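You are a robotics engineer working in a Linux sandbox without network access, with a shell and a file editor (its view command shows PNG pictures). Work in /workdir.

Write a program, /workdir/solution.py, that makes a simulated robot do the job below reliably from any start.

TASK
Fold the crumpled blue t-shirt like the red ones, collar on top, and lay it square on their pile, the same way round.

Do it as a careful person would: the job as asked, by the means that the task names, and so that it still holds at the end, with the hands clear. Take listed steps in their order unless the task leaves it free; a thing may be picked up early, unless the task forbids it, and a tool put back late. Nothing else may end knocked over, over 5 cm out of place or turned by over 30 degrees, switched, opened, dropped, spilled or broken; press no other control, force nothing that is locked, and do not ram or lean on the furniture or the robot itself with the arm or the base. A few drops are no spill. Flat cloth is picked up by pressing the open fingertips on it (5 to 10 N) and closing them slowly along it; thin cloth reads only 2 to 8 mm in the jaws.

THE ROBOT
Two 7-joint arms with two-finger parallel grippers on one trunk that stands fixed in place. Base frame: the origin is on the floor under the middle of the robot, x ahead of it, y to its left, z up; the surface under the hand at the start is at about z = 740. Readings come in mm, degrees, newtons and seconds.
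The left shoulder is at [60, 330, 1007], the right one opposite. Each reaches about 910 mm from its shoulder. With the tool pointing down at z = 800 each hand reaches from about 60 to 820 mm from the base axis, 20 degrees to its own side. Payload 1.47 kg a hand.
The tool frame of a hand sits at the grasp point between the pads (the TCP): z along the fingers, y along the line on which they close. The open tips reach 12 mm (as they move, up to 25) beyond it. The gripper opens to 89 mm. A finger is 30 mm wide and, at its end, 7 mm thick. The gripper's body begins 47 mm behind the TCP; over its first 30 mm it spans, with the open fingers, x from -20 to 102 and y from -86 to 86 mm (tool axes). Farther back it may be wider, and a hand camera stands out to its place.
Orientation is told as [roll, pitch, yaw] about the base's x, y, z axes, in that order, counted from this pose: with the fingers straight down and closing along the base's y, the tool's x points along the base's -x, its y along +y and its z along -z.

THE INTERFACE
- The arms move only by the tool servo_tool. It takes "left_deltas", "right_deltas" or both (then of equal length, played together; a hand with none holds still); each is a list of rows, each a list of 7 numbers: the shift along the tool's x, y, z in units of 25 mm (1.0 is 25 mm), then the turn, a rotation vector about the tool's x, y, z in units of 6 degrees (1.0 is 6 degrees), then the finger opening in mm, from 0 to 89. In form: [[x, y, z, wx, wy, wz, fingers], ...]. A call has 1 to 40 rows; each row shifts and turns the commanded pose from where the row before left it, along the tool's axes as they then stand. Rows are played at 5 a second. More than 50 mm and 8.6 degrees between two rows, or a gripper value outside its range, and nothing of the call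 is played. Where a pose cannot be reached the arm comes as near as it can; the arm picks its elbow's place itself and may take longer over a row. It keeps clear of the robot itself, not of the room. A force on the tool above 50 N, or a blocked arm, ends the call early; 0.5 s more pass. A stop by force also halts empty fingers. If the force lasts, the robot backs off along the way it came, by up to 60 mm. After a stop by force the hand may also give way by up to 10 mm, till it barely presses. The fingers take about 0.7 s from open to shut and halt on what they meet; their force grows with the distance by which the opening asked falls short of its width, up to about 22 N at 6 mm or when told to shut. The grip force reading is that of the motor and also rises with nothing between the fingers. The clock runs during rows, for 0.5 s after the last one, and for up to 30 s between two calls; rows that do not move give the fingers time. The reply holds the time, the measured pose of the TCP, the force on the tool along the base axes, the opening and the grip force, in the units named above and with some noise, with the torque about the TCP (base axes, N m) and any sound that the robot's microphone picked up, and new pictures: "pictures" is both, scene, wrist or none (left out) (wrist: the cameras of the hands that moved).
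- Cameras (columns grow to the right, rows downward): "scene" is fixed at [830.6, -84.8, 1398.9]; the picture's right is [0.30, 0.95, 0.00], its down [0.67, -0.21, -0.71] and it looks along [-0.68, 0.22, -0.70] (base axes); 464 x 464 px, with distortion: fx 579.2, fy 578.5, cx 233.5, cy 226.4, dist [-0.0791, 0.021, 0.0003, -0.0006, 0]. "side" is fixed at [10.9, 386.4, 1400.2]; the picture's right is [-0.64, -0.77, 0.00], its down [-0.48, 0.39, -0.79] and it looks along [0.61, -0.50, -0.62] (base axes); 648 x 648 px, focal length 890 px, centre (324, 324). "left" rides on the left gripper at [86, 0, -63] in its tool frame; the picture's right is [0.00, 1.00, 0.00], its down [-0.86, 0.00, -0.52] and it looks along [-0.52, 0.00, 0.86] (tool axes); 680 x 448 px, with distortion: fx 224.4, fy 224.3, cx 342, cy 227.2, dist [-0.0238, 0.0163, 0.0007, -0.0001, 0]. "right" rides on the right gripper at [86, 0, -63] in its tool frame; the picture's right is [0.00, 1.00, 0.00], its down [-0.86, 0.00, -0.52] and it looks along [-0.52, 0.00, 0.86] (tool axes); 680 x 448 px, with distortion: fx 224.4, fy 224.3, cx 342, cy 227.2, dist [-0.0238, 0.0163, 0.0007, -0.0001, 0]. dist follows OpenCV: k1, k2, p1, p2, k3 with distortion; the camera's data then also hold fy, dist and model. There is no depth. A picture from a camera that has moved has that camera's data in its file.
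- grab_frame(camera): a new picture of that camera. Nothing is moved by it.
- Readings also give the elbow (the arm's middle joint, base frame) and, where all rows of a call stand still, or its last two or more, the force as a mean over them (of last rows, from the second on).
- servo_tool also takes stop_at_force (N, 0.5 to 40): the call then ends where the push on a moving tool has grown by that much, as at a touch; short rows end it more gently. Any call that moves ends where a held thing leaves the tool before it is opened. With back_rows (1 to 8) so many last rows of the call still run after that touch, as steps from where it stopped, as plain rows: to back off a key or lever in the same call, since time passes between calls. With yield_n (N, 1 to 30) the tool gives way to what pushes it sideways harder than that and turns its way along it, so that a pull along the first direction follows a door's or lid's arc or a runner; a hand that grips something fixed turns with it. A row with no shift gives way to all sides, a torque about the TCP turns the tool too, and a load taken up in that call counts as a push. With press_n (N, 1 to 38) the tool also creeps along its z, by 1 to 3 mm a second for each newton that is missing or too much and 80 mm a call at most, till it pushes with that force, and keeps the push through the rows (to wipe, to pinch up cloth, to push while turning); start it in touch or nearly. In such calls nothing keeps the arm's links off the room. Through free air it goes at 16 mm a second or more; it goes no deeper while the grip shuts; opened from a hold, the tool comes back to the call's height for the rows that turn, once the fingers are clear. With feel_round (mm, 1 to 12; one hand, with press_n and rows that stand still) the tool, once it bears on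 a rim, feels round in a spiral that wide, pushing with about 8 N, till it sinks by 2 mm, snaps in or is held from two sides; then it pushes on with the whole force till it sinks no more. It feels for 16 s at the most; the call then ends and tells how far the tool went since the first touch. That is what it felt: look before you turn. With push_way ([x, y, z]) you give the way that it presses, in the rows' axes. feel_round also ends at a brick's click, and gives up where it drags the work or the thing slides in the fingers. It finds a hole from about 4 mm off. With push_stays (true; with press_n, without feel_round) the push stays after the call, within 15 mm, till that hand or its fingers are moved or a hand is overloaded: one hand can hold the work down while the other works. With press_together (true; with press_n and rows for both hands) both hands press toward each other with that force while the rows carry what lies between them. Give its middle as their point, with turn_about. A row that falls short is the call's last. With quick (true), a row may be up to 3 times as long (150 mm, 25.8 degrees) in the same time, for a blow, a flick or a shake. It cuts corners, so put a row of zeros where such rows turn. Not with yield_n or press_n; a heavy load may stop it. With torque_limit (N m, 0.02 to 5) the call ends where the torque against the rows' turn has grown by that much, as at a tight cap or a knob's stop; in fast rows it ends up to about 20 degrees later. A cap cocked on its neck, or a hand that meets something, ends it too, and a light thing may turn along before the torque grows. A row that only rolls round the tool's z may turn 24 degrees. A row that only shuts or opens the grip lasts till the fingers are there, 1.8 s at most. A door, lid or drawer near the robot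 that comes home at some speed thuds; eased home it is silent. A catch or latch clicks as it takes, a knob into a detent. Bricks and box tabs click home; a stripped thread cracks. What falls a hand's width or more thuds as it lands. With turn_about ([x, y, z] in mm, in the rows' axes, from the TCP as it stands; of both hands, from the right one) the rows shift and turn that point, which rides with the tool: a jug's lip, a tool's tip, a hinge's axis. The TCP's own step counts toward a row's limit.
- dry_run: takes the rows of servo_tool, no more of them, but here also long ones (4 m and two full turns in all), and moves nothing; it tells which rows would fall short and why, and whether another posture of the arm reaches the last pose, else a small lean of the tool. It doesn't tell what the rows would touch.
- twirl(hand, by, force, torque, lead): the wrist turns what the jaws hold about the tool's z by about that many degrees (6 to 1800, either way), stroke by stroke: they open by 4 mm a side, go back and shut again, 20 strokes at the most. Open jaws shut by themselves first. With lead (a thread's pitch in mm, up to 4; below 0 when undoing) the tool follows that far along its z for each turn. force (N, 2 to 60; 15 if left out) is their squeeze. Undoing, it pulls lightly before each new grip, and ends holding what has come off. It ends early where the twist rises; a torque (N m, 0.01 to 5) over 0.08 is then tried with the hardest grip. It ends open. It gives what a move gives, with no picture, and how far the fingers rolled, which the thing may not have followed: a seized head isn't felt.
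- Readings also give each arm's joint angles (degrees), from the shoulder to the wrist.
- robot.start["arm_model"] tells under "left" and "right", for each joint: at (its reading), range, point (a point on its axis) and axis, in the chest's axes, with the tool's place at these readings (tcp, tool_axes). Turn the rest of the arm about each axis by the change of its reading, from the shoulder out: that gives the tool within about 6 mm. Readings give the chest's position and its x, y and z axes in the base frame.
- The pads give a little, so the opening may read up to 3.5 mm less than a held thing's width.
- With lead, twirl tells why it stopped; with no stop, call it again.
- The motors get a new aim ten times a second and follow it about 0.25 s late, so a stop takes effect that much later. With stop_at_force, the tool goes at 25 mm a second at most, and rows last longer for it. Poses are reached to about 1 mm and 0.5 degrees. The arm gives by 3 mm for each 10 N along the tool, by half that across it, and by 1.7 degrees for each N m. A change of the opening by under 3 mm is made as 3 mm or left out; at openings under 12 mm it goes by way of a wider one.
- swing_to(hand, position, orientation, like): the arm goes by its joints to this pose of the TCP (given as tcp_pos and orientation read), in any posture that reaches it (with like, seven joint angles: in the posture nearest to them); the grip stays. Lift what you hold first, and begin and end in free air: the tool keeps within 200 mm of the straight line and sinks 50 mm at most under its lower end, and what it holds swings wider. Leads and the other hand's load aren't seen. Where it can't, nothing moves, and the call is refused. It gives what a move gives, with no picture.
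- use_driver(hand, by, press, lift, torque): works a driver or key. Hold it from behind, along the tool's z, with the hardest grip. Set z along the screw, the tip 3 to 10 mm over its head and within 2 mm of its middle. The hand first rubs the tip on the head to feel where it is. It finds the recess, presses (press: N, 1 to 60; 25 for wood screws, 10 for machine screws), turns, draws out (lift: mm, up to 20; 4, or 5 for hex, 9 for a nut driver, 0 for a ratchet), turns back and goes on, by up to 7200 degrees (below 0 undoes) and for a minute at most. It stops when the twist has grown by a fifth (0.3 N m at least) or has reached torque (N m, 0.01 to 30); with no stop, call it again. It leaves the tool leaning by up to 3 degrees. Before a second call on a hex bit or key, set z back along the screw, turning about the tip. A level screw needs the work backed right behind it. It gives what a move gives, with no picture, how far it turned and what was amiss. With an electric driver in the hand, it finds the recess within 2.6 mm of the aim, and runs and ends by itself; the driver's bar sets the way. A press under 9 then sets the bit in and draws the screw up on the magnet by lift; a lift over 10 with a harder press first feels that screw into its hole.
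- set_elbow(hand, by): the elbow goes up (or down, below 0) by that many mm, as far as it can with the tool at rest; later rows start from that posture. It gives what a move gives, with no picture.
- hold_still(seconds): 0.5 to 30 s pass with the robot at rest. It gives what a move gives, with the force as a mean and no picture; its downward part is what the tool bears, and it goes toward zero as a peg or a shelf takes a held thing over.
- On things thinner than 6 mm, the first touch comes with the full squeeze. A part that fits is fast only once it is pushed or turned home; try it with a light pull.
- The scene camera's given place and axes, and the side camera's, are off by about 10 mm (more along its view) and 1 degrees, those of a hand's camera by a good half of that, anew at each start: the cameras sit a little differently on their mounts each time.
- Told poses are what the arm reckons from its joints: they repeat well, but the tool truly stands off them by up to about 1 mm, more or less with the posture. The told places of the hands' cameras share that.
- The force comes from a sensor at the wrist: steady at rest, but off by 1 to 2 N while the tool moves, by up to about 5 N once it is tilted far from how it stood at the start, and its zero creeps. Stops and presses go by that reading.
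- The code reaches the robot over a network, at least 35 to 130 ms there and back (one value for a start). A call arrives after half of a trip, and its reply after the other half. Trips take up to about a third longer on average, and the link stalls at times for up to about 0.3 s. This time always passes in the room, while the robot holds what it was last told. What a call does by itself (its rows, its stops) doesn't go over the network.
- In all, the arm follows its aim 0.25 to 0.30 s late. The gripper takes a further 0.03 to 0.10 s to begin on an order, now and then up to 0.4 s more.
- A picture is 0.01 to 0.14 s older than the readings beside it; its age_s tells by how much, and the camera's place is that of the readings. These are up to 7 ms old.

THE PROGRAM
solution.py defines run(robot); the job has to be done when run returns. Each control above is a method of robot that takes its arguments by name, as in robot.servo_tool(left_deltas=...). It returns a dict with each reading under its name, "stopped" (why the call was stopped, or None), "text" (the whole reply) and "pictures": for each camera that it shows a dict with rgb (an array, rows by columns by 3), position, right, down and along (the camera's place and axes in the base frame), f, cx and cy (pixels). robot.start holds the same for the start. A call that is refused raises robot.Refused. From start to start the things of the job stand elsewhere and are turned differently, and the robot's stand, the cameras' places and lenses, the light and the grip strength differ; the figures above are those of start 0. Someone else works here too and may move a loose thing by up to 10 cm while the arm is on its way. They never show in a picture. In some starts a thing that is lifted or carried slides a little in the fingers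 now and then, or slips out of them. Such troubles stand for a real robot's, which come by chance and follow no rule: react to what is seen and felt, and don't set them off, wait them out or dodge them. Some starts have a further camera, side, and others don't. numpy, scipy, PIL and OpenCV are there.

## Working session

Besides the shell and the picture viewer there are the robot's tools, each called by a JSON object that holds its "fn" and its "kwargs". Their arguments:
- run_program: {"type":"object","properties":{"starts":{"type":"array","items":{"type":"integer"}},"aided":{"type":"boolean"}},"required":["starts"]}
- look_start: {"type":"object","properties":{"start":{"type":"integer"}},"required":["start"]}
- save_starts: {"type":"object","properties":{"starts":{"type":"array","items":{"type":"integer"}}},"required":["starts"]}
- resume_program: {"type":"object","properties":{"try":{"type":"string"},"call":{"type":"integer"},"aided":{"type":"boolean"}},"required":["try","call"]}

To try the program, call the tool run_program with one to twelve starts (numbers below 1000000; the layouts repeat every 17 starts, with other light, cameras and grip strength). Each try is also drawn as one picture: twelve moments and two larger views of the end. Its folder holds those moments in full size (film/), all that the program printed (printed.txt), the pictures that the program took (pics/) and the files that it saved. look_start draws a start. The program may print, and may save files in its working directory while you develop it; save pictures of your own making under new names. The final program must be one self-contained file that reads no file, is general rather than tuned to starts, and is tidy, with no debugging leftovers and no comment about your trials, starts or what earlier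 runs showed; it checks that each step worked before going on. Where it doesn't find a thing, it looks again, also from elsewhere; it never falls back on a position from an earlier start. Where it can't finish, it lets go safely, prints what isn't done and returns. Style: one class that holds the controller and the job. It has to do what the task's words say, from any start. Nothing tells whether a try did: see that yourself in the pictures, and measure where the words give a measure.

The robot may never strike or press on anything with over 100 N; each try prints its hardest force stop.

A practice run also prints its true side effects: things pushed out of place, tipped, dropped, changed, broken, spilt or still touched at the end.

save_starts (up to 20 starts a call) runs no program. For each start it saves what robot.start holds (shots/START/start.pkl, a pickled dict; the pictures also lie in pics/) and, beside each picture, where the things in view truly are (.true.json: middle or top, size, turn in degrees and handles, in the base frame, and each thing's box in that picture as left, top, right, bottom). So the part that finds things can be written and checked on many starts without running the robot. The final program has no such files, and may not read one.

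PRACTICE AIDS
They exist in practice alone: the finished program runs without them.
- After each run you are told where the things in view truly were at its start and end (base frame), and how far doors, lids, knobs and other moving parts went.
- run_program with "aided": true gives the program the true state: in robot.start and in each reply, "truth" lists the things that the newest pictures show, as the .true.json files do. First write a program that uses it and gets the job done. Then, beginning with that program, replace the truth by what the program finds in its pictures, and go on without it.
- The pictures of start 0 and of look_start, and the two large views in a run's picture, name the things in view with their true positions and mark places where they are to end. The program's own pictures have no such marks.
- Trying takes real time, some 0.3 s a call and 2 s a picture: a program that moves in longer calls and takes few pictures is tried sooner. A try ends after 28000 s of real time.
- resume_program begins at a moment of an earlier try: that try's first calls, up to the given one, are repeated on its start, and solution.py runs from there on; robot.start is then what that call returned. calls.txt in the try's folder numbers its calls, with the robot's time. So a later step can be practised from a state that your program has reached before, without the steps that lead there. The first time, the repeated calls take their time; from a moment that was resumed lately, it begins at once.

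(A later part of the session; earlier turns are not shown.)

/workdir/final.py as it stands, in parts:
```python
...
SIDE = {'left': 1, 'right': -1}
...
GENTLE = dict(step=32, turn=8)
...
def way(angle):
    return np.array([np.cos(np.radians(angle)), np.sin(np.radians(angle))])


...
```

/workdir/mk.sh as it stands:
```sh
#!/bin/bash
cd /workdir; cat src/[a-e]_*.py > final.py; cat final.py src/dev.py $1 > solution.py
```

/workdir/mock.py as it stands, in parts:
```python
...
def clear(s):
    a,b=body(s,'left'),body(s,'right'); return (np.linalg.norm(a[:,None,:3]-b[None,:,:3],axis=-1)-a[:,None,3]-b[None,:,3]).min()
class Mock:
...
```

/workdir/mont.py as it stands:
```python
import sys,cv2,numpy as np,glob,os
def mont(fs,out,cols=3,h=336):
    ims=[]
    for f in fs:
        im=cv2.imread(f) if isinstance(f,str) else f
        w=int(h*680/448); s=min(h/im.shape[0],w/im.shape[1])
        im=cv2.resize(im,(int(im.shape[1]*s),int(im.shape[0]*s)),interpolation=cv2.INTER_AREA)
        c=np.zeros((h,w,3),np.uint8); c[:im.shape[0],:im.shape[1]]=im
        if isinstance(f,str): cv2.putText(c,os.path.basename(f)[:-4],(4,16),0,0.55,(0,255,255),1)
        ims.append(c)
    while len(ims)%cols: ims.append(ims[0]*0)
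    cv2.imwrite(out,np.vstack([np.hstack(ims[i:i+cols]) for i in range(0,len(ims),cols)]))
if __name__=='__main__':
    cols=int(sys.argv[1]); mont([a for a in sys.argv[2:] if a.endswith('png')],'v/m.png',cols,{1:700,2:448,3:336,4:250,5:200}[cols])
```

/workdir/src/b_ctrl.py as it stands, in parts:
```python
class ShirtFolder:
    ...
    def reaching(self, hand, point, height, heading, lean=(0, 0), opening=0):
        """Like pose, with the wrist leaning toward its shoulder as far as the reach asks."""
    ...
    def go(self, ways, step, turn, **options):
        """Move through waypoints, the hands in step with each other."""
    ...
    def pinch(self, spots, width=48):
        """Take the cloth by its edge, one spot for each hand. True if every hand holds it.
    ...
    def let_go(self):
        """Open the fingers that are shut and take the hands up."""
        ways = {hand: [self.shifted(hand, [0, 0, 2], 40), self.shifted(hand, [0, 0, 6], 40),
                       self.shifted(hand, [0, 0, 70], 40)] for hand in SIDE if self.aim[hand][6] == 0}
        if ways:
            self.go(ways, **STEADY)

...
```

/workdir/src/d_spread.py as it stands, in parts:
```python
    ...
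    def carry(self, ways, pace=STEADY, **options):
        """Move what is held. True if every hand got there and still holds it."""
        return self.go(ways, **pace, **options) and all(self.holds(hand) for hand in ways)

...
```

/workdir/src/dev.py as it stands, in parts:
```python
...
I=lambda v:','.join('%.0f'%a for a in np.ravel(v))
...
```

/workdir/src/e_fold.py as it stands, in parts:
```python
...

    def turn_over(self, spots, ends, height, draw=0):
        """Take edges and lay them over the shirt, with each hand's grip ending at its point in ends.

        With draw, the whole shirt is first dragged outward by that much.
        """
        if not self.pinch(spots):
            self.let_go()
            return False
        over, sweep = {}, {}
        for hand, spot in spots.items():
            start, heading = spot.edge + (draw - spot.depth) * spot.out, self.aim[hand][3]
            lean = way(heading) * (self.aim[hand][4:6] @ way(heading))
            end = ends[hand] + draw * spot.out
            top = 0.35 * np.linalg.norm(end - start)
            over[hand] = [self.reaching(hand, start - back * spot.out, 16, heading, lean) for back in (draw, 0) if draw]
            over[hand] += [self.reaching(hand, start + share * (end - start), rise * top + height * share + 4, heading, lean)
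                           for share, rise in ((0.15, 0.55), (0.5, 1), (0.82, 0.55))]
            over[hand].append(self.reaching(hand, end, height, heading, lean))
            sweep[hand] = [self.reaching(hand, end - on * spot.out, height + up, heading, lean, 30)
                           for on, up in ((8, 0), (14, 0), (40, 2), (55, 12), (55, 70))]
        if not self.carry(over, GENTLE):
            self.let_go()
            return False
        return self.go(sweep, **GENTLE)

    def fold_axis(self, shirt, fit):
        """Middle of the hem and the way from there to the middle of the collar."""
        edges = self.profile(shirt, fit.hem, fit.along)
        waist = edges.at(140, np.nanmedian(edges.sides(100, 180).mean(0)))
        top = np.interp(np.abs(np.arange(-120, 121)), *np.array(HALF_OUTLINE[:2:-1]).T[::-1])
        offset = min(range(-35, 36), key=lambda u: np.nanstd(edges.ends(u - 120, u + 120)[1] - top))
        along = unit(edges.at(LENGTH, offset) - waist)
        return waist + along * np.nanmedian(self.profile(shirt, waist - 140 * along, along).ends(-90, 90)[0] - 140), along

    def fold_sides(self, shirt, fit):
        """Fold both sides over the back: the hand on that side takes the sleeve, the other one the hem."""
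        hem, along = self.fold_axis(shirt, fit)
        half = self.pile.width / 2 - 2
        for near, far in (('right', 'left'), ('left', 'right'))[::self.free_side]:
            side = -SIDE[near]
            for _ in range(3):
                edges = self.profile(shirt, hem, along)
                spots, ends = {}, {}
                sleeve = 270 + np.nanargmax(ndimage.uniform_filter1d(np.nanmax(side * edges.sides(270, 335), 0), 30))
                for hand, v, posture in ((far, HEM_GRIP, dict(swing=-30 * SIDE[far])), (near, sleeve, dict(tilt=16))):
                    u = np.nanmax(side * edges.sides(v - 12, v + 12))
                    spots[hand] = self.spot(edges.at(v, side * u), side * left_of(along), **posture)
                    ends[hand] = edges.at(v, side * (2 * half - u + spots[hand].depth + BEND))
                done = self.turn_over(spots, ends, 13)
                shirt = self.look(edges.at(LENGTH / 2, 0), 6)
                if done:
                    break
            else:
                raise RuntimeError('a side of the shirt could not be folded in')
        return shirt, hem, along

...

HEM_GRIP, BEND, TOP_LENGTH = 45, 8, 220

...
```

```bash
cd /workdir && cat > /tmp/patch.py <<'E'
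s=open('/workdir/mock.py').read()
s=s.replace("return (np.linalg.norm(a[:,None,:3]-b[None,:,:3],axis=-1)-a[:,None,3]-b[None,:,3]).min()","""D=np.linalg.norm(a[:,None,:3]-b[None,:,:3],axis=-1)-a[:,None,3]-b[None,:,3]
    N=['hand']*12+['off']*4+['fore']*20+['upper']*12+['body']*6+['cam']*6+['fing']*3; i,j=np.unravel_index(D.argmin(),D.shape)
    if os.environ.get('V') and D.min()<float(os.environ['V']): print(s.stage,'%.1f'%s.t,round(D.min()),N[i],N[j],*['%s %s lean %s'%(h[0],I(s.p[h]),I(np.degrees(np.arcsin(-s.R[h][:2,2])))) for h in SIDE])
    return D.min()""")
open('/workdir/mock.py','w').write(s)
E
python3 /tmp/patch.py; V=30 python3 mock.py 16 8 11 2>&1 | cut -c1-150
```

```text
fold_sides 51.4 29 fore off l 674,3,851 lean -17,10 r 384,66,850 lean -16,-0
fold_sides 52.2 23 fore off l 674,3,893 lean -17,10 r 384,66,894 lean -16,-0
fold_sides 62.8 28 off fore l 384,-65,850 lean -16,-0 r 674,1,851 lean -17,-10
fold_sides 63.6 22 off fore l 384,-65,894 lean -16,-0 r 674,1,893 lean -17,-10
16 95 ['fold_in_half:left twist140', 'fold_in_half:right twist-150'] {'lay_by_tips': 50, 'lay_by_hem': 52, 'fold_sides': 22, 'fold_in_half': 64, 'lay_
fold_sides 49.0 26 fore off l 688,55,794 lean -3,2 r 393,100,823 lean -16,0
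fold_sides 49.2 27 fore off l 688,62,786 lean -3,2 r 393,119,802 lean -16,0
fold_sides 50.8 27 fore off l 688,123,790 lean -3,2 r 393,193,792 lean -16,0
fold_sides 51.0 14 fore off l 688,123,819 lean -3,2 r 393,193,821 lean -16,0
fold_sides 51.2 0 fore off l 688,123,848 lean -3,2 r 393,193,850 lean -16,0
fold_sides 52.0 -20 fore off l 688,123,894 lean -3,2 r 393,193,894 lean -16,0
8 95 ['fold_in_half:right twist-150', 'fold_in_half:right twist-160', 'fold_sides:right lean>50'] {'lay_by_tips': 58, 'lay_by_hem': 49, 'fold_sides': 
fold_sides 49.0 22 off cam l 772,-69,796 lean -46,24 r 494,-52,832 lean -16,-0
fold_sides 49.2 8 off cam l 772,-62,794 lean -46,24 r 494,-30,822 lean -16,-0
fold_sides 49.4 -3 off cam l 772,-55,786 lean -46,24 r 494,-11,801 lean -16,-0
fold_sides 49.6 -15 off cam l 772,-49,778 lean -46,24 r 494,8,780 lean -16,-0
fold_sides 50.4 -17 off cam l 772,-41,778 lean -46,24 r 494,16,780 lean -16,-0
fold_sides 50.6 -18 off cam l 772,-35,778 lean -46,24 r 494,22,780 lean -16,-0
fold_sides 50.8 -22 off cam l 772,-9,780 lean -46,24 r 494,48,782 lean -16,-0
fold_sides 51.0 -24 off cam l 772,6,790 lean -46,24 r 494,63,792 lean -16,-0
fold_sides 51.2 -23 off cam l 772,6,819 lean -46,24 r 494,63,821 lean -16,-0
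fold_sides 51.4 -22 off cam l 772,6,848 lean -46,24 r 494,63,850 lean -16,-0
fold_sides 52.2 -22 off cam l 772,6,884 lean -46,24 r 494,63,894 lean -16,-0
fold_sides 52.4 -14 off body l 710,67,908 lean -39,21 r 506,52,943 lean -16,-0
fold_sides 52.6 27 hand body l 647,128,933 lean -32,18 r 517,42,992 lean -15,-0
fold_sides 60.4 21 cam off l 493,51,832 lean -16,-0 r 772,70,796 lean -46,-25
fold_sides 60.6 6 cam off l 493,28,822 lean -16,-0 r 772,63,794 lean -46,-25
fold_sides 60.8 -4 cam off l 493,9,801 lean -16,-0 r 772,56,786 lean -46,-25
fold_sides 61.0 -17 cam off l 493,-9,780 lean -16,-0 r 772,50,778 lean -46,-25
fold_sides 61.8 -19 cam off l 493,-17,780 lean -16,-0 r 772,42,778 lean -46,-25
fold_sides 62.0 -20 cam off l 493,-23,780 lean -16,-0 r 772,36,778 lean -46,-25
fold_sides 62.2 -24 cam off l 493,-49,782 lean -16,-0 r 772,10,780 lean -46,-25
fold_sides 62.4 -26 cam off l 493,-64,792 lean -16,-0 r 772,-5,790 lean -46,-25
fold_sides 62.6 -25 cam off l 493,-64,821 lean -16,-0 r 772,-5,819 lean -46,-25
fold_sides 62.8 -24 cam off l 493,-64,850 lean -16,-0 r 772,-5,848 lean -46,-25
fold_sides 63.6 -24 cam off l 493,-64,894 lean -16,-0 r 772,-5,884 lean -46,-25
11 96 ['fold_in_half:left twist140', 'fold_in_half:right twist-150', 'fold_sides:left lean>50', 'fold_sides:right lean>50', 'lay_by_hem:left far640'] 
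```

```bash
cd /workdir && python3 - <<'E'
p='src/e_fold.py'; s=open(p).read()
old=s[s.index("    def turn_over("):s.index("    def fold_axis(")]
new='''    def turn_over(self, spots, ends, height, draw=0, dodging=None):
        """Take edges and lay them over the shirt, with each hand's grip ending at its point in ends.

        With draw, the whole shirt is first dragged outward by that much. The dodging hand
        leans out of the other arm's way as it goes.
        """
        if not self.pinch(spots):
            self.let_go()
            return False
        over, sweep = {}, {}
        for hand, spot in spots.items():
            start, end = spot.edge + (draw - spot.depth) * spot.out, ends[hand] + draw * spot.out
            heading = self.aim[hand][3]
            lean = way(heading) * (self.aim[hand][4:6] @ way(heading))
            dodge = np.array([-DX, DY * SIDE[hand]]) * (hand == dodging)
            top = 0.35 * np.linalg.norm(end - start)
            over[hand] = [self.reaching(hand, start - back * spot.out, 16, heading, lean) for back in (draw, 0) if draw]
            over[hand] += [self.reaching(hand, start + share * (end - start), rise * top + height * share + 4 * (share < 1),
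                                         heading, lean + share * dodge)
                           for share, rise in ((0.15, 0.55), (0.5, 1), (0.82, 0.55), (1, 0))]
            sweep[hand] = [self.reaching(hand, end - on * spot.out, height + up, heading, lean + dodge, 30)
                           for on, up in ((6, 3), (12, 4), (32, 8), (38, 70))]
        if not self.carry(over, GENTLE):
            self.let_go()
            return False
        return self.go(sweep, **GENTLE)

'''
s=s.replace(old,new)
s=s.replace("done = self.turn_over(spots, ends, 13)","done = self.turn_over(spots, ends, 13, dodging=near)")
s=s.replace("swing=-30 * SIDE[far]","swing=-SW * SIDE[far]")
s=s.replace("HEM_GRIP, BEND","DX, DY, SW = 12, 20, 30\nHEM_GRIP, BEND")
open(p,'w').write(s)
E
for p in "12, 20, 30" "20, 10, 30" "20, 20, 40" "12, 28, 40" "20, 0, 40"; do echo "DX,DY,SW=$p" > /tmp/x.py; ./mk.sh /tmp/x.py; echo $p; python3 mock.py 16 0 8 1 11 2>&1 | sed "s/.*'fold_sides': \([-0-9]*\).*/\1/" | cut -c1-100 | tr '\n' ' '; echo; done
```

```text
12, 20, 30
16 95 ['fold_in_half:left twist140', 'fold_in_half:right twist-150'] {'lay_by_tips': 50, 'lay_by_hem 53 8 94 ['fold_in_half:right twist-150', 'fold_in_half:right twist-160', 'fold_sides:right lean>50'] {' 36 16 
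20, 10, 30
16 95 ['fold_in_half:left twist140', 'fold_in_half:right twist-150'] {'lay_by_tips': 50, 'lay_by_hem 50 49 31 8 
20, 20, 40
16 95 ['fold_in_half:left twist140', 'fold_in_half:right twist-150'] {'lay_by_tips': 50, 'lay_by_hem 0 94 ['fold_in_half:right twist-150', 'fold_in_half:right twist-160'] {'lay_by_tips': 59, 'lay_by_he 8 94 ['fold_in_half:right twist-150', 'fold_in_half:right twist-160', 'fold_sides:right lean>50'] {' 64 37 
12, 28, 40
16 95 ['fold_in_half:left twist140', 'fold_in_half:right twist-150'] {'lay_by_tips': 50, 'lay_by_hem 0 94 ['fold_in_half:right twist-150', 'fold_in_half:right twist-160'] {'lay_by_tips': 59, 'lay_by_he 8 94 ['fold_in_half:right twist-150', 'fold_in_half:right twist-160', 'fold_sides:right lean>50'] {' 68 43 
20, 0, 40
16 95 ['fold_in_half:left twist140', 'fold_in_half:right twist-150'] {'lay_by_tips': 50, 'lay_by_hem 46 8 37 3 
```

```bash
cd /workdir && sed -i 's/^DX, DY, SW = .*/DX, DY, SW = 16, 26, 30/' src/e_fold.py && ./mk.sh && python3 mock.py 16 0 8 1 11 2>&1 | cut -c1-330
```

```text
16 95 ['fold_in_half:left twist140', 'fold_in_half:right twist-150'] {'lay_by_tips': 50, 'lay_by_hem': 52, 'fold_in_half': 64, 'lay_on_pile': 52}
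0 94 ['fold_in_half:right twist-150', 'fold_in_half:right twist-160'] {'lay_by_tips': 59, 'lay_by_hem': 51, 'fold_sides': 66, 'fold_in_half': 64}
8 94 ['fold_in_half:right twist-150', 'fold_in_half:right twist-160', 'fold_sides:right lean>50'] {'lay_by_tips': 58, 'lay_by_hem': 49, 'fold_in_half': 64}
1 95 ['fold_in_half:right twist-150'] {'lay_by_tips': 52, 'lay_by_hem': 38, 'fold_sides': 49, 'fold_in_half': 64}
11 95 ['fold_in_half:left twist140', 'fold_in_half:right twist-150', 'fold_sides:left lean>50', 'fold_sides:right lean>50', 'lay_by_hem:left far640'] {'lay_by_tips': 42, 'lay_by_hem': 62, 'fold_sides': 26, 'fold_in_half': 64}
```

{"fn": "run_program", "kwargs": {"starts": [16,8,1,11,0,7], "aided": true}}

```text
start 16: the program ran to its end; ended at 142 s after 70 calls; force stops 1, the hardest at 54 N; side effects: none; picture: runs/013_start16/film.png
truly, at the start (base frame, mm): blue t-shirt middle [457.0, -44.0, 766.0], its own corners (two of the hem, then the upper outer ends) [[474.0, -53.0, 741.0], [450.0, 9.0, 741.0], [434.0, 48.0, 745.0], [510.0, -128.0, 741.0]], the middle of its top edge [476.0, 69.0, 741.0], 24% lying open; folded red t-shirt middle [375.0, -395.0, 771.0], turned -89.0 degrees; folded red t-shirt middle [385.0, -390.0, 750.0], turned -91.0 degrees
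truly, at the end (base frame, mm): blue t-shirt middle [822.0, -24.0, 753.0], its own corners (two of the hem, then the upper outer ends) [[716.0, 20.0, 741.0], [707.0, -72.0, 742.0], [841.0, -43.0, 764.0], [832.0, -10.0, 756.0]], the middle of its top edge [732.0, -22.0, 742.0], 27% lying open
Not done: the folded shirt could not be picked up

start 8: the program ran to its end; ended at 131 s after 64 calls; force stops 1, the hardest at 50 N; side effects: none; picture: runs/013_start8/film.png
truly, at the start (base frame, mm): blue t-shirt middle [571.0, 84.0, 766.0], its own corners (two of the hem, then the upper outer ends) [[587.0, 73.0, 741.0], [568.0, 137.0, 741.0], [555.0, 177.0, 745.0], [617.0, -4.0, 741.0]], the middle of its top edge [599.0, 195.0, 741.0], 24% lying open; folded red t-shirt middle [475.0, -245.0, 771.0], turned -89.0 degrees; folded red t-shirt middle [485.0, -241.0, 750.0], turned -91.0 degrees
truly, at the end (base frame, mm): blue t-shirt middle [446.0, -267.0, 800.0], its own corners (two of the hem, then the upper outer ends) [[443.0, -284.0, 783.0], [521.0, -314.0, 786.0], [429.0, -238.0, 786.0], [404.0, -175.0, 783.0]], the middle of its top edge [574.0, -255.0, 786.0], 27% lying open; folded red t-shirt middle [475.0, -245.0, 771.0], turned -89.0 degrees; folded red t-shirt middle [485.0, -241.0, 750.0], turned -91.0 degrees

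start 1: the program ran to its end; ended at 126 s after 66 calls; force stops 0; side effects: none; picture: runs/013_start1/film.png
truly, at the start (base frame, mm): blue t-shirt middle [622.0, 49.0, 766.0], its own corners (two of the hem, then the upper outer ends) [[637.0, 37.0, 741.0], [624.0, 102.0, 741.0], [616.0, 143.0, 745.0], [660.0, -43.0, 741.0]], the middle of its top edge [660.0, 157.0, 741.0], 24% lying open; folded red t-shirt middle [525.0, -344.0, 771.0], turned -89.0 degrees; folded red t-shirt middle [535.0, -340.0, 750.0], turned -91.0 degrees
truly, at the end (base frame, mm): blue t-shirt middle [491.0, -357.0, 802.0], its own corners (two of the hem, then the upper outer ends) [[483.0, -389.0, 786.0], [577.0, -396.0, 784.0], [501.0, -378.0, 804.0], [430.0, -260.0, 782.0]], the middle of its top edge [613.0, -348.0, 783.0], 26% lying open; folded red t-shirt middle [525.0, -344.0, 771.0], turned -89.0 degrees; folded red t-shirt middle [535.0, -340.0, 750.0], turned -91.0 degrees

start 11: the program ran to its end; ended at 124 s after 67 calls; force stops 0; side effects: none; picture: runs/013_start11/film.png
truly, at the start (base frame, mm): blue t-shirt middle [597.0, -15.0, 766.0], its own corners (two of the hem, then the upper outer ends) [[612.0, -26.0, 741.0], [595.0, 38.0, 741.0], [583.0, 79.0, 745.0], [641.0, -104.0, 741.0]], the middle of its top edge [627.0, 96.0, 741.0], 24% lying open; folded red t-shirt middle [575.0, -394.0, 771.0], turned -89.0 degrees; folded red t-shirt middle [585.0, -390.0, 750.0], turned -91.0 degrees
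truly, at the end (base frame, mm): blue t-shirt middle [614.0, 9.0, 750.0], its own corners (two of the hem, then the upper outer ends) [[816.0, 82.0, 776.0], [807.0, -53.0, 770.0], [530.0, 9.0, 747.0], [537.0, 44.0, 763.0]], the middle of its top edge [436.0, 5.0, 742.0], 46% lying open; folded red t-shirt middle [575.0, -394.0, 771.0], turned -89.0 degrees; folded red t-shirt middle [585.0, -390.0, 750.0], turned -91.0 degrees
Not done: the shirt could not be folded in half

start 0: the program ran to its end; ended at 180 s after 87 calls; force stops 2, the hardest at 57 N; side effects: none; picture: runs/013_start0/film.png
truly, at the start (base frame, mm): blue t-shirt middle [519.0, 114.0, 766.0], its own corners (two of the hem, then the upper outer ends) [[538.0, 111.0, 741.0], [496.0, 162.0, 741.0], [469.0, 195.0, 745.0], [595.0, 51.0, 741.0]], the middle of its top edge [503.0, 228.0, 741.0], 24% lying open; folded red t-shirt middle [425.0, -295.0, 771.0], turned -89.0 degrees; folded red t-shirt middle [435.0, -290.0, 750.0], turned -91.0 degrees
truly, at the end (base frame, mm): blue t-shirt middle [388.0, -278.0, 799.0], its own corners (two of the hem, then the upper outer ends) [[375.0, -225.0, 786.0], [320.0, -225.0, 782.0], [343.0, -392.0, 788.0], [410.0, -250.0, 803.0]], the middle of its top edge [492.0, -306.0, 806.0], 27% lying open; folded red t-shirt middle [425.0, -295.0, 771.0], turned -89.0 degrees; folded red t-shirt middle [435.0, -290.0, 750.0], turned -91.0 degrees

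start 7: the program ran to its end; ended at 134 s after 60 calls; force stops 0; side effects: none; picture: runs/013_start7/film.png
truly, at the start (base frame, mm): blue t-shirt middle [545.0, 34.0, 766.0], its own corners (two of the hem, then the upper outer ends) [[562.0, 25.0, 741.0], [538.0, 87.0, 741.0], [523.0, 126.0, 745.0], [597.0, -50.0, 741.0]], the middle of its top edge [565.0, 147.0, 741.0], 24% lying open; folded red t-shirt middle [475.0, -394.0, 771.0], turned -89.0 degrees; folded red t-shirt middle [485.0, -390.0, 750.0], turned -91.0 degrees
truly, at the end (base frame, mm): blue t-shirt middle [435.0, -386.0, 798.0], its own corners (two of the hem, then the upper outer ends) [[541.0, -343.0, 783.0], [453.0, -366.0, 783.0], [383.0, -500.0, 744.0], [451.0, -312.0, 789.0]], the middle of its top edge [570.0, -398.0, 783.0], 29% lying open; folded red t-shirt middle [475.0, -394.0, 771.0], turned -89.0 degrees; folded red t-shirt middle [485.0, -390.0, 750.0], turned -91.0 degrees
```

```bash
cd /workdir; cat > m.py <<'E'
import sys,cv2,numpy as np,glob
# m.py COLS files...   or  m.py r RUN from to starts... (one row a start)
if sys.argv[1]=='r':
    a,b=int(sys.argv[3]),int(sys.argv[4]); rows=[sorted(glob.glob(f'runs/{sys.argv[2]}_start{k}/look_*.png'))[a:b or None] for k in sys.argv[5:]]
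    cols=max(map(len,rows)); fs=[f for r in rows for f in r+[None]*(cols-len(r))]
else: cols=int(sys.argv[1]); fs=sys.argv[2:]
s=min(600,1560//cols)
ims=[cv2.resize(cv2.imread(f),(s,s),interpolation=cv2.INTER_AREA) if f else np.zeros((s,s,3),np.uint8) for f in fs]
while len(ims)%cols: ims.append(ims[0]*0)
cv2.imwrite('v/m.png',np.vstack([np.hstack(ims[i:i+cols]) for i in range(0,len(ims),cols)]))
E
python3 m.py r 013 1 7 16 8 1 11 0 7; grep -h "passed its\|!!" runs/013_*/log.txt | cut -c1-520
```

```text
63 t=132.5 re=1196 n5 l 374,256,769 o4,16,-178 F0,1,2 w10.3| r 641,236,772 o4,32,-147 F-0,1,2 w9.5| stopped in row 3 (left hand): the force on the tool passed its limit at 50 N (the readings are from after the stop); the commanded pose is now the measured one
72 t=148.2 re=1305 n5 l 327,154,769 o6,-9,-89 F-0,-0,6 w6.8| r 316,35,770 o-7,-10,93 F0,0,3 w4.6| stopped in row 5 (left hand): the force on the tool passed its limit at 57 N (the readings are from after the stop); the commanded pose is now the measured one
50 t=100.7 re=854 n5 l 292,41,768 o6,-9,-88 F1,0,4 w12.0| r 304,-75,770 o-5,-8,93 F2,-0,3 w16.8| stopped in row 3 (right hand): the force on the tool passed its limit at 54 N (the readings are from after the stop); the commanded pose is now the measured one
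48 t=97.4 re=956 n5 l 328,181,770 o7,-10,-88 F1,-0,5 w10.8| r 314,62,769 o-7,-10,92 F0,0,3 w10.8| stopped in row 3 (left hand): the force on the tool passed its limit at 50 N (the readings are from after the stop); the commanded pose is now the measured one
```

View /workdir/v/m.png

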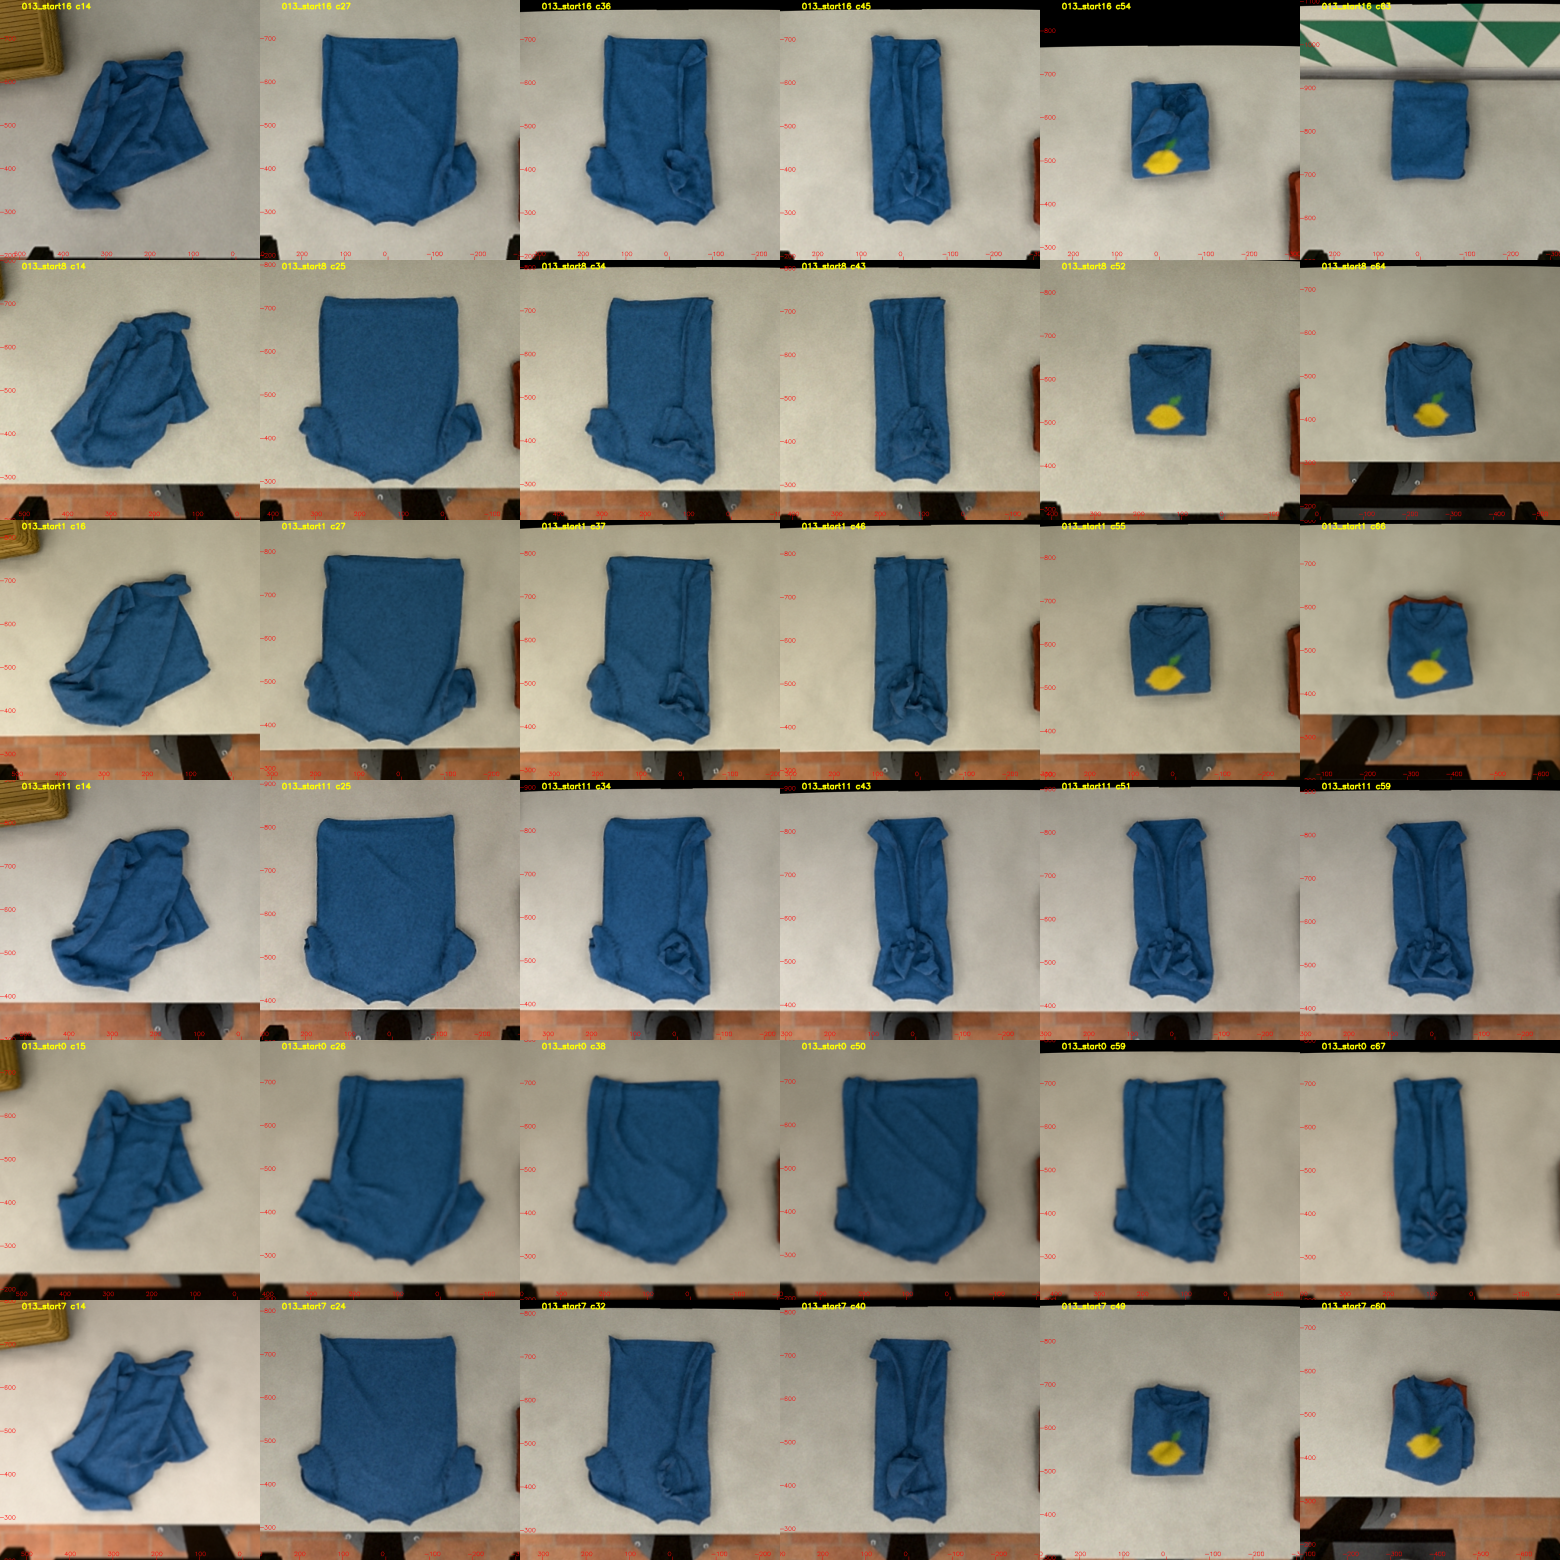

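```bash
cd /workdir && python3 m.py 3 runs/013_start16/look_036.png runs/013_start16/look_045.png runs/013_start16/look_054.png runs/013_start8/look_043.png runs/013_start8/look_052.png runs/013_start8/look_064.png; sed -n '/fold_axis/,$p' runs/013_start8/log.txt | cut -c1-180; ls runs/013_start8/pics | tr '\n' ' '
```

```text
  = fold_axis [721,135 -0.999,-0.032]
>> turn_over [l:(edge=681,-29.3 out=0.032,-0.999) r:(edge=414,-80.9 out=0.032,-0.999) l:677,90.6 r:407,125 13] d:right
26 t=59.6 re=596 n6 l 669,-27,840 o-4,4,152 F0,-0,-0 w47.9| r 421,-80,844 o-3,16,-179 F0,0,-0 w47.9| 
  = find_edge 681,-27.3
  = find_edge 414,-76.9
27 t=62.1 re=616 n5 l 671,-26,767 o-4,4,152 F0,-0,0 w47.9| r 421,-76,769 o-4,16,-179 F-0,0,-0 w47.9| 
28 t=62.9 re=624 n1 l 671,-26,766 o-4,4,152 F1,-0,0 w47.9| r 421,-76,768 o-4,16,-179 F0,-0,1 w47.9| 
29 t=63.7 re=632 n1 l 671,-26,766 o-4,4,152 F0,0,3 w47.9| r 421,-76,768 o-4,16,-179 F-1,-1,5 w48.3| 
30 t=65.3 re=645 n5 l 682,-6,768 o-3,5,152 F-0,-2,5 w2.4| r 422,-52,770 o-4,16,-179 F0,-3,11 w3.1| 
31 t=67.8 re=673 n9 l 676,91,779 o-0,4,152 F0,0,0 w2.4| r 395,115,779 o-29,32,174 F1,-0,0 w3.1| 
32 t=69.6 re=690 n5 l 675,129,849 o-0,4,152 F1,-0,0 w30.4| r 394,152,849 o-29,32,174 F-0,-0,-0 w30.1| 
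33 t=72.9 re=695 n5 l 450,130,1187 o0,14,-180 F1,-1,1 w88.5| r 400,-244,1025 o0,-0,180 F-0,0,0 w88.9| 
  = shirt 34 (centre=518,168 face_up=False whole=True) area 101172.0
   TRUTH [[727, 271, 753], [721, 76, 763], [391, 170, 765], [416, 309, 741], [308, 114, 742]] 0.69 771.0
>> turn_over [r:(edge=671,287 out=-0.032,0.999) l:(edge=430,335 out=-0.032,0.999) r:674,187 l:436,123 13] d:left
35 t=75.2 re=703 n7 l 437,335,844 o4,16,-178 F1,-1,1 w48.3| r 651,278,849 o5,52,-146 F0,0,1 w47.9| 
  = find_edge 671,290
  = find_edge 430,334
36 t=77.7 re=720 n5 l 435,333,770 o4,16,-178 F1,-1,0 w48.3| r 648,280,766 o5,52,-146 F-2,-2,5 w48.3| 
37 t=78.7 re=728 n1 l 435,333,768 o4,16,-178 F0,-1,1 w48.3| r 648,280,766 o5,52,-146 F-1,-1,5 w48.3| 
38 t=79.5 re=736 n1 l 435,333,768 o4,16,-178 F-1,-1,5 w48.6| r 648,280,766 o5,52,-146 F-1,-1,5 w48.3| 
39 t=81.2 re=758 n5 l 438,310,770 o4,16,-178 F-0,2,14 w3.1| r 660,261,767 o5,53,-146 F-1,1,6 w3.1| 
40 t=84.1 re=808 n9 l 422,132,780 o29,30,-170 F0,-0,1 w3.1| r 656,175,773 o1,52,-148 F-1,-0,0 w3.1| 
41 t=85.9 re=833 n5 l 424,95,849 o29,30,-170 F-0,-1,0 w30.1| r 660,137,849 o-0,52,-148 F-0,-0,-1 w30.4| 
42 t=89.1 re=839 n6 l 448,129,1189 o0,14,-180 F0,-1,0 w88.9| r 401,-245,1023 o0,0,-180 F0,0,0 w88.9| 
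  = shirt 43 (centre=522,127 face_up=False whole=True) area 68000.0
   TRUTH [[724, 153, 753], [723, 82, 763], [399, 150, 760], [419, 112, 772], [313, 116, 742]] 0.48 782.0
  = strip_frame [730,134 -0.999,-0.0323]
>> turn_over [l:(edge=315,186 out=-0.999,-0.0323) r:(edge=308,55.7 out=-0.999,-0.0323) l:727,199 r:742,69.7 17 80.1] 
44 t=92.3 re=848 n7 l 322,180,845 o7,-10,-89 F0,-0,0 w47.9| r 316,61,844 o-7,-10,93 F0,-0,-0 w47.9| 
  = find_edge 318,186
  = find_edge 304,55.6
45 t=93.9 re=866 n5 l 324,180,770 o7,-10,-89 F-0,-0,0 w47.9| r 312,60,769 o-7,-10,93 F0,0,-0 w47.9| 
46 t=95.5 re=903 n1 l 325,180,769 o7,-10,-89 F-1,-2,2 w48.3| r 312,62,769 o-7,-10,93 F0,-0,0 w47.9| 
47 t=96.4 re=925 n1 l 325,180,769 o7,-10,-89 F-1,-0,6 w48.3| r 312,62,768 o-7,-10,93 F-0,-1,4 w48.3| 
48 t=97.4 re=956 n5 l 328,181,770 o7,-10,-88 F1,-0,5 w10.8| r 314,62,769 o-7,-10,92 F0,0,3 w10.8| stopped in row 3 (left hand): the force on the tool passed its limit at 50 N (the 
49 t=102.2 re=1049 n21 l 646,200,782 o-0,-10,-88 F0,-2,1 w3.1| r 662,64,784 o0,-10,92 F-0,2,0 w3.1| 
50 t=103.8 re=1066 n5 l 684,202,852 o-0,-10,-88 F0,-0,-0 w30.4| r 697,64,853 o-7,-14,93 F0,0,-1 w30.1| 
>> lay_on_pile [476,126 0.999,0.0323] 
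51 t=105.9 re=1068 n6 l 528,129,1189 o0,14,180 F0,-1,1 w88.9| r 400,-244,1024 o-0,0,180 F-0,0,-0 w88.9| 
  = shirt 52 (centre=576,126 face_up=True whole=True) area 35720.0
   TRUTH [[677, 133, 752], [672, 74, 752], [574, 145, 765], [557, 145, 749], [656, 129, 767]] 0.25 783.0
  = strip_frame [473,128 1,-0.00783]
53 t=108.6 re=1075 n5 l 612,224,845 o18,-0,180 F0,0,-1 w52.1| r 612,30,845 o-18,0,180 F0,-0,0 w52.1| 
  = find_edge 613,220
  = find_edge 611,32.4
54 t=110.2 re=1085 n5 l 612,224,771 o18,-0,180 F0,0,-0 w52.1| r 611,28,771 o-18,0,180 F0,0,0 w52.1| 
55 t=111.9 re=1101 n1 l 613,225,771 o18,-0,180 F-0,-0,2 w52.1| r 611,28,770 o-18,0,180 F-0,-0,2 w52.1| 
56 t=112.7 re=1110 n1 l 613,225,771 o18,-0,180 F-0,-0,2 w52.1| r 612,28,770 o-17,0,180 F-2,-2,5 w52.5| 
57 t=113.5 re=1118 n1 l 612,226,770 o18,-0,180 F-1,1,3 w52.1| r 612,28,770 o-17,0,180 F-2,-2,5 w52.5| 
58 t=115.1 re=1140 n5 l 615,202,767 o18,0,180 F-1,3,12 w5.9| r 614,54,769 o-18,1,180 F-2,-4,14 w5.2| 
59 t=118.1 re=1179 n11 l 501,210,1033 o30,7,-178 F-1,-0,-1 w3.5| r 500,45,1031 o-30,8,177 F0,0,-1 w4.9| 
60 t=121.6 re=1213 n10 l 355,-167,1034 o30,13,-176 F-1,-0,-1 w3.5| r 354,-332,1034 o-31,13,176 F0,0,-1 w4.9| 
  = print_in None
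61 t=125.1 re=1265 n10 l 509,-169,821 o30,8,-178 F-1,-0,-0 w3.5| r 510,-332,822 o-30,8,178 F-0,0,0 w4.9| 
62 t=127.6 re=1288 n5 l 510,-114,881 o30,8,-178 F-1,-0,-1 w23.4| r 511,-387,881 o-30,8,178 F-0,0,-0 w24.1| 
63 t=130.6 re=1292 n7 l 402,496,1022 o0,0,180 F0,-0,-0 w88.5| r 418,-246,1188 o-0,14,180 F0,-0,-0 w88.9| 
  = shirt 64 (centre=465,-254 face_up=True whole=True) area 38696.0
   TRUTH [[443, -284, 783], [521, -314, 786], [429, -238, 786], [404, -175, 783], [574, -255, 786]] 0.27 848.0
000_left.json 000_left.png 000_right.json 000_right.png 000_scene.json 000_scene.png 000_side.json 000_side.png 002_right.json 002_right.png 004_left.json 004_left.png 005_left.json 005_left.png 005_right.json 005_right.png 010_left.json 010_left.png 010_right.json 010_right.png 012_left.json 012_left.png 012_right.json 012_right.png 013_left.json 013_left.png 013_right.json 013_right.png 017_left.json 017_left.png 018_left.json 018_left.png 018_right.json 018_right.png 025_left.json 025_left.png 025_right.json 025_right.png 026_left.json 026_left.png 026_right.json 026_right.png 028_left.json 028_left.png 028_right.json 028_right.png 030_left.json 030_left.png 030_right.json 030_right.png 032_left.json 032_left.png 033_left.json 033_left.png 033_right.json 033_right.png 040_left.json 040_left.png 040_right.json 040_right.png 044_left.json 044_left.png 045_left.json 045_left.png 045_right.json 045_right.png 051_left.json 051_left.png 051_right.json 051_right.png 055_left.json 055_left.png 057_left.json 057_left.png 057_right.json 057_right.png 063_left.json 063_left.png 063_right.json 063_right.png 067_left.json 067_left.png 068_left.json 068_left.png 068_right.json 068_right.png 076_left.json 076_left.png 076_right.json 076_right.png 077_left.json 077_left.png 077_right.json 077_right.png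 079_left.json 079_left.png 079_right.json 079_right.png 083_right.json 083_right.png 
```

View /workdir/v/m.png

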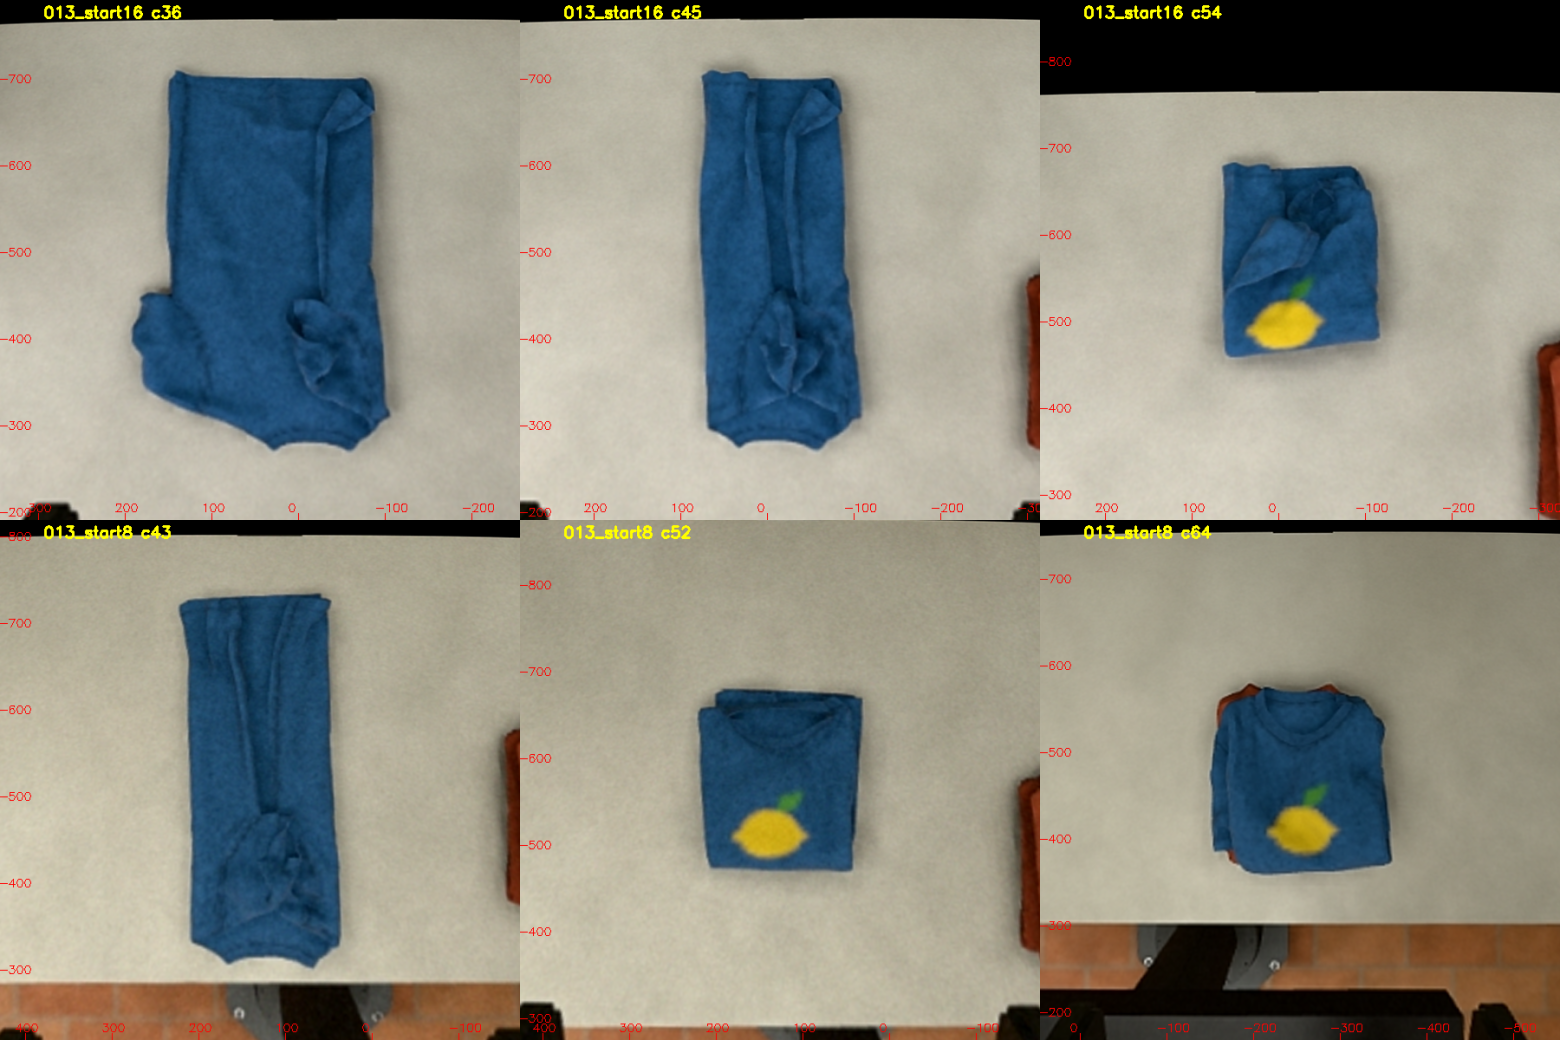

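```bash
cd /workdir && P=runs/013_start8/pics; python3 mont.py 3 $P/068_left.png $P/076_left.png $P/076_right.png $P/077_left.png $P/079_left.png $P/079_right.png $P/040_right.png $P/051_left.png $P/063_left.png; for k in 1 7 0; do sed -n '/lay_on_pile/,$p' runs/013_start$k/log.txt | cut -c1-150 | grep -v "n1 \|find_edge"; done
```

```text
>> lay_on_pile [476,21.5 1,-0.00211] 
54 t=105.6 re=1048 n6 l 531,23,1188 o-0,14,180 F1,1,-1 w88.7| r 400,-339,1026 o-0,0,-180 F-0,-1,0 w88.7| 
  = shirt 55 (centre=586,12.9 face_up=True whole=True) area 35492.0
   TRUTH [[684, 28, 749], [671, -23, 753], [568, -13, 749], [518, 90, 765], [676, 30, 764]] 0.25 790.0
  = strip_frame [485,7.77 0.999,0.0435]
56 t=107.5 re=1054 n5 l 625,112,848 o18,-0,-177 F1,1,-0 w51.7| r 633,-83,847 o-17,-0,-178 F0,0,2 w52.0| 
57 t=109.2 re=1063 n5 l 621,112,771 o18,0,-178 F-0,0,0 w51.7| r 631,-72,770 o-18,0,-177 F-2,-1,5 w52.0| 
60 t=112.5 re=1106 n5 l 626,87,768 o18,0,-177 F-2,3,12 w5.4| r 633,-48,770 o-18,1,-178 F-1,-4,15 w7.5| 
61 t=115.4 re=1149 n11 l 506,92,1032 o30,7,-176 F0,0,-1 w5.4| r 514,-62,1029 o-30,8,-180 F-1,1,0 w5.1| 
62 t=117.8 re=1179 n9 l 401,-261,1035 o31,13,-176 F0,1,-0 w5.4| r 402,-417,1033 o-31,13,177 F-1,1,1 w5.1| 
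  = print_in None
63 t=121.5 re=1236 n11 l 561,-261,821 o30,8,-178 F-0,0,-0 w5.4| r 562,-416,821 o-30,8,178 F-1,1,2 w5.1| 
64 t=123.3 re=1257 n5 l 562,-206,882 o30,8,-178 F-0,0,0 w24.5| r 562,-472,880 o-30,8,178 F-1,1,1 w24.1| 
65 t=126.1 re=1264 n7 l 404,398,1026 o0,-0,-180 F-0,0,-0 w88.7| r 470,-343,1186 o-0,14,180 F-0,0,0 w88.7| 
  = shirt 66 (centre=503,-348 face_up=True whole=True) area 35836.0
   TRUTH [[483, -389, 786], [577, -396, 784], [501, -378, 804], [430, -260, 782], [613, -348, 783]] 0.26 833.0
>> lay_on_pile [483,-2.97 1,-0.00748] 
48 t=109.8 re=1030 n6 l 400,371,1023 o0,0,-180 F0,0,0 w88.5| r 539,-5,1187 o0,14,-180 F0,-0,0 w88.9| 
  = shirt 49 (centre=591,-7.39 face_up=True whole=True) area 33276.0
   TRUTH [[678, 36, 750], [672, -50, 750], [501, -36, 757], [573, 66, 754], [684, -29, 755]] 0.24 797.0
  = strip_frame [493,-2.86 0.998,-0.0643]
50 t=112.0 re=1037 n6 l 635,77,845 o18,-0,176 F0,-1,-0 w51.4| r 623,-100,845 o-18,-0,177 F-1,1,-0 w52.1| 
51 t=114.5 re=1060 n5 l 637,78,772 o18,0,176 F-0,0,1 w51.4| r 625,-106,773 o-18,0,176 F0,0,0 w52.1| 
54 t=117.7 re=1105 n5 l 639,53,772 o18,1,177 F-1,3,14 w4.5| r 630,-83,771 o-18,1,176 F-1,-2,13 w3.1| 
55 t=121.3 re=1147 n11 l 524,70,1034 o30,8,178 F0,0,-0 w3.8| r 515,-84,1035 o-30,8,174 F0,0,-1 w2.8| 
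56 t=124.7 re=1180 n10 l 360,-320,1034 o30,13,-176 F0,-0,-0 w3.8| r 360,-472,1032 o-31,14,176 F-0,0,-0 w2.8| 
  = print_in None
57 t=128.2 re=1223 n10 l 515,-322,821 o30,8,-178 F-0,0,0 w3.8| r 514,-473,820 o-30,8,178 F0,0,0 w2.8| 
58 t=130.6 re=1244 n5 l 516,-266,881 o30,8,-178 F-0,-0,0 w24.1| r 514,-528,880 o-30,8,178 F0,0,0 w24.1| 
59 t=133.7 re=1248 n8 l 400,369,1024 o0,0,180 F-0,-0,0 w88.9| r 425,-392,1188 o-1,14,180 F0,-0,0 w88.9| 
  = shirt 60 (centre=459,-391 face_up=True whole=True) area 39040.0
   TRUTH [[541, -343, 783], [453, -366, 783], [383, -500, 744], [451, -312, 789], [570, -398, 783]] 0.29 830.0
>> lay_on_pile [479,100 0.999,0.0327] 
75 t=157.4 re=1404 n6 l 534,106,1186 o-0,14,180 F1,1,-0 w88.5| r 400,-289,1024 o-0,0,-180 F-0,-0,-1 w88.9| 
  = shirt 76 (centre=585,101 face_up=True whole=True) area 33816.0
   TRUTH [[667, 151, 752], [677, 60, 753], [523, 21, 751], [578, 144, 755], [679, 89, 780]] 0.25 789.0
  = strip_frame [490,98 1,0.0133]
77 t=160.3 re=1411 n6 l 625,190,847 o18,-0,-179 F-0,-0,0 w51.7| r 629,7,848 o-18,-0,-179 F0,1,-0 w52.1| 
78 t=162.8 re=1428 n5 l 625,190,771 o18,-0,-179 F0,0,1 w51.7| r 627,10,771 o-18,0,-179 F1,0,3 w52.1| 
81 t=166.1 re=1466 n5 l 628,165,769 o18,1,-179 F-1,3,14 w6.1| r 628,35,770 o-18,0,-180 F-0,-3,13 w2.7| 
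82 t=168.9 re=1507 n11 l 515,172,1032 o30,8,-177 F0,-0,-0 w4.2| r 517,25,1031 o-30,7,179 F0,0,0 w2.7| 
83 t=172.0 re=1535 n11 l 306,-222,1034 o31,14,-176 F0,0,-0 w4.2| r 306,-368,1033 o-30,13,176 F0,0,-0 w2.7| 
  = print_in None
84 t=174.8 re=1561 n10 l 461,-222,821 o30,8,-178 F-0,0,1 w4.2| r 461,-367,820 o-30,8,178 F-0,0,0 w2.7| 
85 t=176.6 re=1576 n5 l 461,-166,881 o30,8,-178 F-0,-0,-0 w23.9| r 461,-423,880 o-30,8,178 F0,0,-0 w23.6| 
86 t=179.5 re=1580 n7 l 399,451,1025 o-0,0,-180 F-0,-0,-0 w88.9| r 370,-293,1187 o-0,14,180 F-0,0,0 w88.9| 
  = shirt 87 (centre=405,-288 face_up=True whole=True) area 36948.0
   TRUTH [[375, -225, 786], [320, -225, 782], [343, -392, 788], [410, -250, 803], [492, -306, 806]] 0.27 836.0
```

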